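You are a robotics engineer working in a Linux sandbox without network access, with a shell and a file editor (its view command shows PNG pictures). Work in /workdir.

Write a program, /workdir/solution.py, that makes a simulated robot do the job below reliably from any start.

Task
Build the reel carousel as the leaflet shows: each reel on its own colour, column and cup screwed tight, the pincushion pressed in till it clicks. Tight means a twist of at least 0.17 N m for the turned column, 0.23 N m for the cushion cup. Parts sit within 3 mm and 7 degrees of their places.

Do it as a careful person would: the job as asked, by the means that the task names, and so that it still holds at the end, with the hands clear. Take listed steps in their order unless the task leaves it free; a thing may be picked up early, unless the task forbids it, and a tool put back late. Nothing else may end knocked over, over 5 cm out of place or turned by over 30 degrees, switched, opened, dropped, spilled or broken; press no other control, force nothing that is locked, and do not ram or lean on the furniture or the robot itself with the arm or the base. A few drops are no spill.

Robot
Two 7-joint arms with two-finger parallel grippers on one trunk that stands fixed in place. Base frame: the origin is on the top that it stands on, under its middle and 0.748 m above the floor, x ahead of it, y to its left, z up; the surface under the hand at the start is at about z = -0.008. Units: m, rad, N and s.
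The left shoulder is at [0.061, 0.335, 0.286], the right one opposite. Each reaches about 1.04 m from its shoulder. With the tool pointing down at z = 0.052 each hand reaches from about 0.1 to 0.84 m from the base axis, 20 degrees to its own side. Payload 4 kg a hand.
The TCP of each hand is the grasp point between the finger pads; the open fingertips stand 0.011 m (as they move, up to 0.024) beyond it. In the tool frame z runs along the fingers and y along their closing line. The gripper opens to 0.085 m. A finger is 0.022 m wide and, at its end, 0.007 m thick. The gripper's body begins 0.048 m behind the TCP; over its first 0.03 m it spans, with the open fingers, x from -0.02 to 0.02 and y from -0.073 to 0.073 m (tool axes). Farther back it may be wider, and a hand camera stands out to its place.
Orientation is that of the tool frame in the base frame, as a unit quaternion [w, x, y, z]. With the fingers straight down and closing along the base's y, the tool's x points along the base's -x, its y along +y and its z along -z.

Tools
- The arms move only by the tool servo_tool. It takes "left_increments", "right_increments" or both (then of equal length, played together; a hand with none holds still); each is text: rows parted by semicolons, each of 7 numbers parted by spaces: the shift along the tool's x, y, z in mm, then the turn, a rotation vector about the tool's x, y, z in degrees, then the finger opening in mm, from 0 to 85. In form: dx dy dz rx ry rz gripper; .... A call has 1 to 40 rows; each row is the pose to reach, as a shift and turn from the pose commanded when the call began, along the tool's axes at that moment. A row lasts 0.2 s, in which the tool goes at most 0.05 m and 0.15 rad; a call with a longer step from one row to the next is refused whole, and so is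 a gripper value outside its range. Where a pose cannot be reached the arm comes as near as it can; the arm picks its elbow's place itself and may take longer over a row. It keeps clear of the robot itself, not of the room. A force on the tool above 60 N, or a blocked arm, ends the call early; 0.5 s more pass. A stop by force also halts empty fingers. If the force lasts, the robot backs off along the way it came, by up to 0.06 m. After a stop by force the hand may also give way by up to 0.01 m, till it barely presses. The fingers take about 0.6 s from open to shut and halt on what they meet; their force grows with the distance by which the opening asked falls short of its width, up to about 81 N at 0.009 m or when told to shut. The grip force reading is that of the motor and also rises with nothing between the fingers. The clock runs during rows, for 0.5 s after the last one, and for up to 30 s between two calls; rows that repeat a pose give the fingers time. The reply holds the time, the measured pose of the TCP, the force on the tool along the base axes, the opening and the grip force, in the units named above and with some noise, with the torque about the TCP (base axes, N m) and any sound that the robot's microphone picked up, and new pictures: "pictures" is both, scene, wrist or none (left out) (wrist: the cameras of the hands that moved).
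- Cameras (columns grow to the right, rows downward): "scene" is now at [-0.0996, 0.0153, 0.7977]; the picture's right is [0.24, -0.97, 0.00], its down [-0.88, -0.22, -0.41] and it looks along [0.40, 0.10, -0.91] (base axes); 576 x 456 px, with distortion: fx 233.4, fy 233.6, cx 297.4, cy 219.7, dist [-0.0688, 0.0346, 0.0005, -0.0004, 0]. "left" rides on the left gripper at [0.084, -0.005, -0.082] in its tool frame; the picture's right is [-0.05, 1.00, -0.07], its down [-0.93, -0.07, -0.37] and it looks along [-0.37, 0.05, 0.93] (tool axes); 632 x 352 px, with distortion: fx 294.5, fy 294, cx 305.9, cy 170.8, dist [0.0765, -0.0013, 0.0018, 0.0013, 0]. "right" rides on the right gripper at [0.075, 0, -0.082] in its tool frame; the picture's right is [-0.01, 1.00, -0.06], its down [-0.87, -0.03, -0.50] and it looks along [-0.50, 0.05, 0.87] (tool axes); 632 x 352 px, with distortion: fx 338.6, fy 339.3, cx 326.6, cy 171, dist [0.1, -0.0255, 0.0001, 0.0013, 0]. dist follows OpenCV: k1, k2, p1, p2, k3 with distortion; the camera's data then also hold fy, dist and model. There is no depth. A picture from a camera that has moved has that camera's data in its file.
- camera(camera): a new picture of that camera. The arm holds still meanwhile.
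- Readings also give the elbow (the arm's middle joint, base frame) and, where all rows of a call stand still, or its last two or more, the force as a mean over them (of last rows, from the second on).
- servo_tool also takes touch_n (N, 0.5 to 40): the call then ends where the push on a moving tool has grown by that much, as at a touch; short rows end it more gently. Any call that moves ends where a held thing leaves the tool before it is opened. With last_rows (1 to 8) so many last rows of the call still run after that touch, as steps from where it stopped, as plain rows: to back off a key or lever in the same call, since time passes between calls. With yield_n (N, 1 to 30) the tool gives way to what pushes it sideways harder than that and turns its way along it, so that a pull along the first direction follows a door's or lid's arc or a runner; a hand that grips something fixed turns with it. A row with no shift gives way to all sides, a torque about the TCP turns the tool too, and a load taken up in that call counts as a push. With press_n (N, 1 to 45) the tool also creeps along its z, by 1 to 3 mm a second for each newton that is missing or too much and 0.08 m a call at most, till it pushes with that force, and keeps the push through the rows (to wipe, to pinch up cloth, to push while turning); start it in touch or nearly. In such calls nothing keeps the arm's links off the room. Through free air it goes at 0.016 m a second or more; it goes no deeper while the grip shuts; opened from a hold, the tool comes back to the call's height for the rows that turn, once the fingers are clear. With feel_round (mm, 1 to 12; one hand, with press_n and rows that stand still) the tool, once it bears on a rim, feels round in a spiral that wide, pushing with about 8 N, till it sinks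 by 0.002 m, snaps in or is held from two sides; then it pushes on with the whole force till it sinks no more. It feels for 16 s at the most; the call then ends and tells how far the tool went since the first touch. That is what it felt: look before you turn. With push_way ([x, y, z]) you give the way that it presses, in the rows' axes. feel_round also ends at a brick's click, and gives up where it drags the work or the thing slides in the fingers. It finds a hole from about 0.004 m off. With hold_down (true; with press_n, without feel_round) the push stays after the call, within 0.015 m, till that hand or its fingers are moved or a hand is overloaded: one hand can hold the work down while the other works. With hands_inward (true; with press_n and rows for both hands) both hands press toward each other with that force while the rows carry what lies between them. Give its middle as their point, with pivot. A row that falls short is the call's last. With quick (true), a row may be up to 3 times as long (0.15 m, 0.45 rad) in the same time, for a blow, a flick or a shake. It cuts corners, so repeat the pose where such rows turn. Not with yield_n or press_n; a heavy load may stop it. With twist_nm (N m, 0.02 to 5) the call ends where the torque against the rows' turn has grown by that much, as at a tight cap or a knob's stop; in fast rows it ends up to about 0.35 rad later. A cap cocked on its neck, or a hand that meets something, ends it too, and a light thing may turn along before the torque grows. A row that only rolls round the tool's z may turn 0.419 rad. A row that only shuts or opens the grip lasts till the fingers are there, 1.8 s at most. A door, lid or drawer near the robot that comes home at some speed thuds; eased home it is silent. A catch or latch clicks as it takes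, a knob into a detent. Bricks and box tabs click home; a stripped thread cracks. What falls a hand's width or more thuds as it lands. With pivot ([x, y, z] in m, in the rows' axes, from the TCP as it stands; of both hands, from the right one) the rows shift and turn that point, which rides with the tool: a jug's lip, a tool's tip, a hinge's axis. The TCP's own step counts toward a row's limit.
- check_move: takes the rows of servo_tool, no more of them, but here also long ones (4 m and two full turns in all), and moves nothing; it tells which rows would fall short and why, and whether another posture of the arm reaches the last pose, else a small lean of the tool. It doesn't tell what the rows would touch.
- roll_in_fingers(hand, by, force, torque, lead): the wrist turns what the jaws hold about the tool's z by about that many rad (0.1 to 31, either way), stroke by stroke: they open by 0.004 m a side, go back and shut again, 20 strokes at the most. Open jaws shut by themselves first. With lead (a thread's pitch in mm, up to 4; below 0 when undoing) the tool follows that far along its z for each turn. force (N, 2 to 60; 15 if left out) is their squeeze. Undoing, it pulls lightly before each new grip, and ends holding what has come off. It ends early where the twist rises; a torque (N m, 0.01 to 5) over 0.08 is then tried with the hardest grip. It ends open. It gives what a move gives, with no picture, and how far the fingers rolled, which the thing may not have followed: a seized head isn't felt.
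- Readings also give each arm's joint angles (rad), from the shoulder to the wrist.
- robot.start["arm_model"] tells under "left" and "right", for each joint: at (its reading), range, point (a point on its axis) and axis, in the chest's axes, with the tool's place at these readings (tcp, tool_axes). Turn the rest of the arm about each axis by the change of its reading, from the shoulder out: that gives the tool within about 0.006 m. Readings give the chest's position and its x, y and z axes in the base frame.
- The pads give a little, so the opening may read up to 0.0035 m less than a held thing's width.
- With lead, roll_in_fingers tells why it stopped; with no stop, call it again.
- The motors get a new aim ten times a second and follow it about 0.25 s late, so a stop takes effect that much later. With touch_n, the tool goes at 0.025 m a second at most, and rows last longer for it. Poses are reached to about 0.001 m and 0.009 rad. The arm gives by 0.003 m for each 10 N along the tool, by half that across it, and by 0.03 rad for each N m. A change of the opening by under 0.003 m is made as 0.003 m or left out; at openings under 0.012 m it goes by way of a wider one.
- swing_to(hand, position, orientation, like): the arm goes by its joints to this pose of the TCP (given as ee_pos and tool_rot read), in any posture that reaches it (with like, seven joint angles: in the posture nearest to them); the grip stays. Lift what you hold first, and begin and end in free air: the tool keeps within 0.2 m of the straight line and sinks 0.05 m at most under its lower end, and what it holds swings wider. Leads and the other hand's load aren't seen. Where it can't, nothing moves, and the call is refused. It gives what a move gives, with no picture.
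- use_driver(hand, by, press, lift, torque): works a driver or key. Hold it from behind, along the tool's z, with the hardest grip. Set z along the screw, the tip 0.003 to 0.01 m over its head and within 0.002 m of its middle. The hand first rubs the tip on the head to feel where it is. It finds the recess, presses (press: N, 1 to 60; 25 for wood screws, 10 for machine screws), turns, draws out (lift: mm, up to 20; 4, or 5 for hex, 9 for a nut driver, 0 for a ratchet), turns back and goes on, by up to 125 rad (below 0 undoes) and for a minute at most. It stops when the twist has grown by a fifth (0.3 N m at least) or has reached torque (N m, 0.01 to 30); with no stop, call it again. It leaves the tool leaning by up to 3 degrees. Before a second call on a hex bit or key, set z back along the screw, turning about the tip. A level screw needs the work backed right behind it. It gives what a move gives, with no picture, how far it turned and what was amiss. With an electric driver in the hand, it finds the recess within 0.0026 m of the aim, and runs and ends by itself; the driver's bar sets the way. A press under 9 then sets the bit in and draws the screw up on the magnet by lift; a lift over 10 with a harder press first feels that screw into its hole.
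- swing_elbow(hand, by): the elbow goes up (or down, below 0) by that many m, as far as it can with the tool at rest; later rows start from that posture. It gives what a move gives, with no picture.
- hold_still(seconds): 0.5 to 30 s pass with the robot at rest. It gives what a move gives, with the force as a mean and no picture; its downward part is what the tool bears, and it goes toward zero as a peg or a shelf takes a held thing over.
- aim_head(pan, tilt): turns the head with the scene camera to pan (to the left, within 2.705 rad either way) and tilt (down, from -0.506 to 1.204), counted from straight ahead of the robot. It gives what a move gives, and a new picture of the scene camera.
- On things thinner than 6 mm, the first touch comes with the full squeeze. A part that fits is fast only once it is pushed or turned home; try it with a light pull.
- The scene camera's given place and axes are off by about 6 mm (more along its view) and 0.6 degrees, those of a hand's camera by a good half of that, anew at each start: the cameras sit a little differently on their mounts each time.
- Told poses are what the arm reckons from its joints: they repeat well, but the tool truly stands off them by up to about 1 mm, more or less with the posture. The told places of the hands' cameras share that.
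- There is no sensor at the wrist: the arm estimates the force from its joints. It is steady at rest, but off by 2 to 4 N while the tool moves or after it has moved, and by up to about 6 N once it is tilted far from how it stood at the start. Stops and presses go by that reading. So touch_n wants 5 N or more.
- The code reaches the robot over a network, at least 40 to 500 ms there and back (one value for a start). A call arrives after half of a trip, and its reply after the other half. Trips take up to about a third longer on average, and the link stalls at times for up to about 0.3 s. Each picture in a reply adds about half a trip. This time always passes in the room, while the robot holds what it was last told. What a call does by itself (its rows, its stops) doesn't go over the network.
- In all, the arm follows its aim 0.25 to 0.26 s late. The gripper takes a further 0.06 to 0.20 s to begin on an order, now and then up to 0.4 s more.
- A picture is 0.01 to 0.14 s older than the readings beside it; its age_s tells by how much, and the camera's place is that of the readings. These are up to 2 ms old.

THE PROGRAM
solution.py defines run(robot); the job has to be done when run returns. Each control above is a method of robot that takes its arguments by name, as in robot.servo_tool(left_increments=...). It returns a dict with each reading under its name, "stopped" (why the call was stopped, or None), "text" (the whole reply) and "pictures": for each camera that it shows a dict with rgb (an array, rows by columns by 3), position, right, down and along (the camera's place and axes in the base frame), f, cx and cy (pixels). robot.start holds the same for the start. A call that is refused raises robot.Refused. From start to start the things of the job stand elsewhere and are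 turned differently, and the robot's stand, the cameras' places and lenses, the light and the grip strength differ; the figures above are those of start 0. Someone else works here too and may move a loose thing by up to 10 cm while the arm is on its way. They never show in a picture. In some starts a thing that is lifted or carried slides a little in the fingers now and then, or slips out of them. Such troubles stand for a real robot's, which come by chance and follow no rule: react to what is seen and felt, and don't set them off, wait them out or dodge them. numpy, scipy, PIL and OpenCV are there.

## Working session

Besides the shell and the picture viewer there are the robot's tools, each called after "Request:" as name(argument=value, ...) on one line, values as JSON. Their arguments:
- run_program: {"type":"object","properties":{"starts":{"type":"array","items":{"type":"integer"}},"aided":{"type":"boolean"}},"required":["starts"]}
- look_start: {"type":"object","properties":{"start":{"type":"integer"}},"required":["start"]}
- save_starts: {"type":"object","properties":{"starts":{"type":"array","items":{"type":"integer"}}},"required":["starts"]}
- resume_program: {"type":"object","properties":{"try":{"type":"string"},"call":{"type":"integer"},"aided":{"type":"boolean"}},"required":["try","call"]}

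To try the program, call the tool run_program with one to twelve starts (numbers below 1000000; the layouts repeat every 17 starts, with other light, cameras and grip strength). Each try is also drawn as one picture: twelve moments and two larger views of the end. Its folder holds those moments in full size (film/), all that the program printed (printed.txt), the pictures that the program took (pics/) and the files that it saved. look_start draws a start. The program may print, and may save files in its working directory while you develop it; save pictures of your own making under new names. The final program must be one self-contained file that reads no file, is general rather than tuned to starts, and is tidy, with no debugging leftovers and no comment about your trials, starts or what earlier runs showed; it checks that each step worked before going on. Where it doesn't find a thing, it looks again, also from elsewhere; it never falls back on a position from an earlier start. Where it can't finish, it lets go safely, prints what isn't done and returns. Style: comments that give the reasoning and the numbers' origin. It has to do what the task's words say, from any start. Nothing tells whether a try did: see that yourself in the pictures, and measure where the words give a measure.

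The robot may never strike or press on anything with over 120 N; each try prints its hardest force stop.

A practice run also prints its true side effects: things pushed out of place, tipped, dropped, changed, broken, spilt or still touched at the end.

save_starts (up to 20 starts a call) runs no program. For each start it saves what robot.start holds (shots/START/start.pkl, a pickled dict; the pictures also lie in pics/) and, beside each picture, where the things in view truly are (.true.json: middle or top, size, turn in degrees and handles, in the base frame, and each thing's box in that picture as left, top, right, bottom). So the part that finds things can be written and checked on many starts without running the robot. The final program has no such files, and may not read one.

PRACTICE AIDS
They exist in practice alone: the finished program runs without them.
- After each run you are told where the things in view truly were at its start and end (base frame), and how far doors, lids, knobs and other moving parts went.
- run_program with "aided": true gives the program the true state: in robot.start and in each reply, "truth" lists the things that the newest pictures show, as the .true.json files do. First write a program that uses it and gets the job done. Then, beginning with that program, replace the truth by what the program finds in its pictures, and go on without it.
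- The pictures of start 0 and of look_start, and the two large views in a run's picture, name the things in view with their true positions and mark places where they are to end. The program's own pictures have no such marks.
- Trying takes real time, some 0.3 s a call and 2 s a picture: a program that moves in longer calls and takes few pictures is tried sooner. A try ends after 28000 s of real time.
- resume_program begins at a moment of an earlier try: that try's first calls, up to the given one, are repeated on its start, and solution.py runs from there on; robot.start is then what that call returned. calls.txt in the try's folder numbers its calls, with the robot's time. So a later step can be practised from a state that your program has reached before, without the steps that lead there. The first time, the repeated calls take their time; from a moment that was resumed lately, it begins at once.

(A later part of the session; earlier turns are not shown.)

View /workdir/dev/hidden_seats.png

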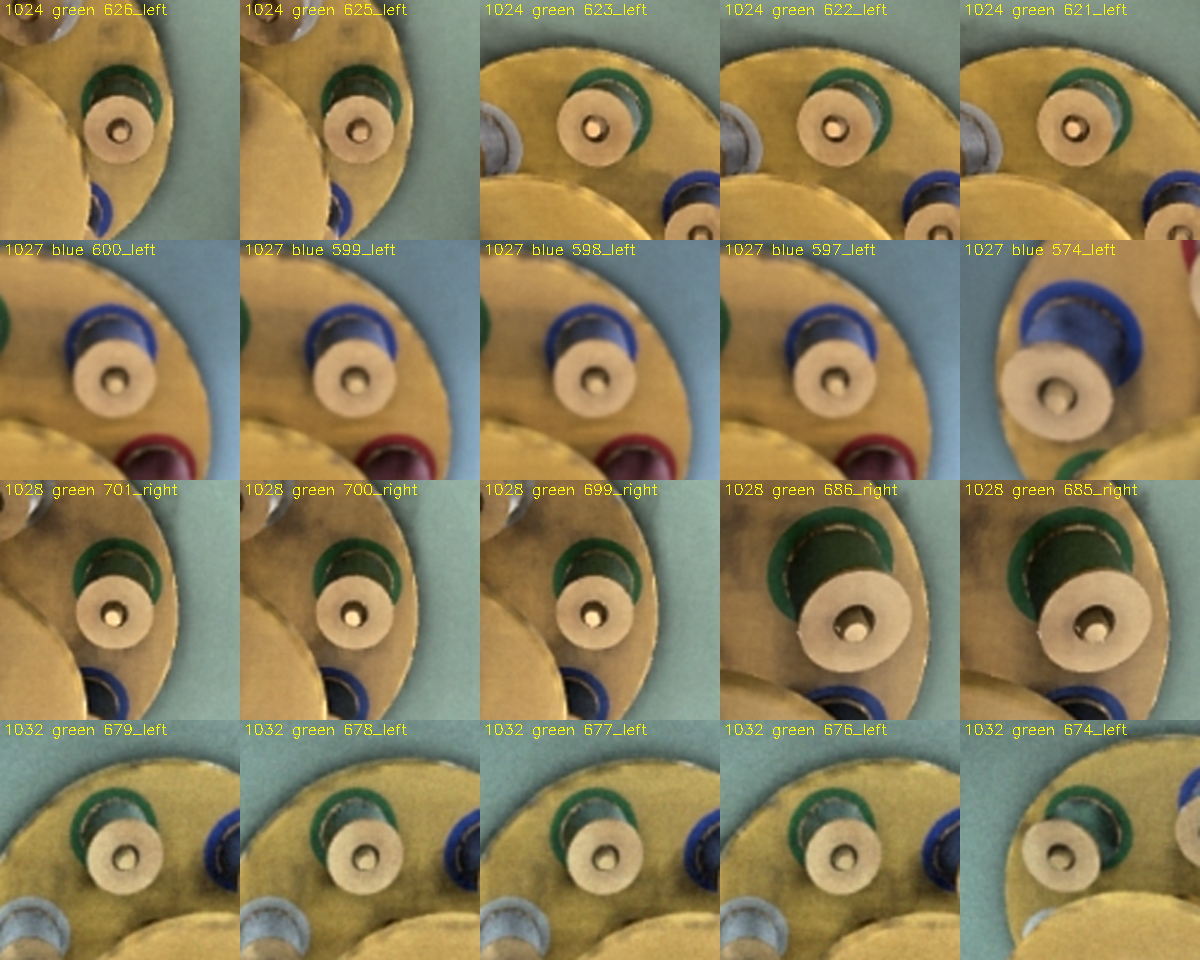

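```bash
cd /workdir && sed -n 2140,2200p solution.py; echo ......; sed -n 2250,2282p solution.py; echo ......; sed -n 2312,2383p solution.py; grep -n "left the tool" runs/051_start1030/calls.txt | cut -c1-200
```

```text
            self.press(8, 3, feel_round=4 + 4 * self.misses)
            self.check_grip()
        self.press(JOINTS[kind].push)
        self.check_grip()
        # The cup's thread begins right at its mouth, so it alone need not have sunk yet.
        if kind is not CUP and arm.at[2] - pose.at[2] > way - 2 * MM:
            self.misses += 1
            arm.load.doubtful = self.misses > 1
            raise Trouble(f"the {kind.name} did not go in")
        if kind in TIGHT:
            arm.roll(self.planner.stroke(arm, seat)[1], PITCH)
        part = self.let_go()
        part.seated, part.felt = True, norm(part.foot - seat.foot) < 2.5 * MM
        return self.rise_from(part)

    def tighten(self, kind):
        """Tells whether the thread bears its twist with some to spare, four times running.

        The torque reading is noisy, so one stop proves nothing. The push keeps the loose base
        from turning along; the pads would slide at about half of their squeeze.
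        """
        for _ in range(4):
            self.press(min(0.35 * float(self.arm.reading("grip_force")), 22), 5)
            if not self.arm.roll(0.2, PITCH, 0.04, twist_nm=TIGHT[kind] + 0.08):
                return False
        return True

    def screw(self, part):
        """Turns the part down in strokes of the wrist until it is tight."""
        seat = self.seat_for(part)
        arm = self.arm = max(self.mover.arms.values(),
                             key=lambda arm: self.planner.stroke(arm, seat)[1] * (1 + (arm is self.arm)))
        first, length = self.planner.stroke(arm, seat)
        if length < 0.8:
            raise Trouble(f"there is no room to turn the {part.kind.name}")
        self.aim, arm.opening = grasp_on(part, first, 0.0), opening_for(part)
        self.mover.travel(arm, self.aim.shifted(headroom(part) * UP))
        if arm.straight(self.aim, 5 * MM, touch_n=8):
            raise Trouble(f"the fingers met something on their way to the {part.kind.name}")
        snug = False
        # A thread has under eight turns, and noise ends about every other stroke early.
        for _ in range(int(24 * 2 * np.pi / length)):
            arm.straight(grasp_on(part, first, 0.0))
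            arm.grip(0)
            self.check_grip(part)
            # A stop counts from the twist at a call's start, so each stroke has a fresh grip.
            if snug:
                part.tight, snug = self.tighten(part.kind), False
            else:
                self.press(10, 4)
                snug = arm.roll(length, PITCH, 0.3, twist_nm=0.2)
            self.release(part)
            if part.tight:
                print(f"The {part.kind.name} is tight.")
                return self.rise_from(part)
            turned = wrap(first - length / 2 - arm.pose.heading) + length / 2
            part.foot[2] = max(seat.foot[2], part.foot[2] - PITCH * turned / (2 * np.pi))
            arm.roll(-turned)
        raise Trouble(f"the {part.kind.name} does not get tight")

    def push_home(self, part):
......
        if names != discs:
            raise Trouble("some reels are not on their own colours")

    def finish(self, part):
        """Makes fast a part that has been set on its seat, and checks it."""
        kind, seat = part.kind, self.inspect(part)
        # Heights are seen to about 2.5 mm and felt to about 1.5 mm, unless the pads have slid.
        home = part.felt and part.foot[2] < seat.foot[2] + 4 * MM
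        if kind in TIGHT:
            if not part.tight:
                self.screw(part)
            self.eyes.find_base()
            for each in self.seated(SHELF) + [part]:
                seat = self.inspect(each)
        elif kind is CUSHION or kind in (DOWEL, THIMBLE) and not home:
            self.push_home(part)
        silent = kind is CUSHION and not self.link.clicks
        if silent:
            self.push_home(part)
        askew = kind is SHELF and abs(wrap(2 * (part.yaw - seat.yaw))) / 2 > np.radians(4)
        # Under the push, a pincushion that has clicked stands about 1 mm below its height.
        if askew or part.foot[2] > seat.foot[2] + (1 if silent else 5) * MM:
            if kind not in TIGHT:
                part.seated, part.doubtful = False, True
            raise Trouble(f"the {kind.name} does not sit right")
        if kind is CUSHION:
            print("The pincushion has clicked." if self.link.clicks else
                  "The pincushion is right down, but no click was heard.")
        if kind is REEL and not self.free_seats(REEL) and not self.seated(SHELF):
            self.check_colours()
        part.foot, part.checked = seat.foot, True

    def recover(self):
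......
    def count(self, kind):
        return sum(part.checked for part in self.seated(kind))

    def install(self, kind):
        """Gets one more part of this kind home."""
        done, troubles, self.link.clicks = self.count(kind), 0, 0
        for _ in range(50):
            try:
                self.step(kind)
            except SETBACKS as trouble:
                troubles += 4 if isinstance(trouble, NotFound) else 1
                with suppress(Trouble):
                    self.recover()
                if troubles > 12:
                    raise
                print(f"Trying again: {trouble}.")
            if self.count(kind) > done:
                return
        raise Trouble(f"no grip on the {kind.name} will do for its seat")

    def prepare(self):
        self.eyes.overview(self.link.robot.start)
        self.eyes.turn_head(-0.5)
        self.mover.leave_start()
        self.eyes.get_ready()
        self.eyes.search(KIT, self.eyes.base.foot)

    def assemble(self):
        for kind in JOINTS:
            while self.count(kind) < KIT[kind]:
                self.install(kind)

    def review(self):
        """Looks again at the parts that sit loose: later work, or someone else, may have upset one."""
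        for part in self.seated(THIMBLE) + self.seated(REEL) + self.seated(DOWEL):
            if part.kind is not DOWEL or stands_apart(part, self.seated(REEL)):
                self.arm = self.eyes.arm
                # With the camera this far off, the fingers pass well over the pincushion.
                with suppress(*SETBACKS):
                    part.foot = self.inspect(part, 0.36 - (part.middle[2] - self.room.floor)).foot

    def build(self):
        self.assemble()
        self.review()
        self.assemble()

    def empty_hands(self):
        """Puts what is still held on a free spot of the table, or failing that, straight down."""
        arm = self.arm
        if arm.load:
            arm.load.doubtful = True
            with suppress(*SETBACKS):
                self.deliver()
        if arm.load:
            arm.straight(arm.pose.shifted((self.room.floor - arm.at[2]) * UP), 5 * MM, touch_n=5)
            self.rise_from(self.let_go())

    def stand_back(self):
        for arm in (self.arm, self.mover.other(self.arm)):
            self.mover.park(arm)


def run(robot):
    job = Job(robot)
    for stage in (job.build, job.empty_hands, job.stand_back):
        try:
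            stage()
        except SETBACKS as trouble:
            print(f"Giving up: {trouble}.")
    undone = [f"{KIT[kind] - job.count(kind)} x {kind.name}"
              for kind in JOINTS if job.count(kind) < KIT[kind]]
    print("Not fitted: " + ", ".join(undone) if undone else "The carousel is built.")
```

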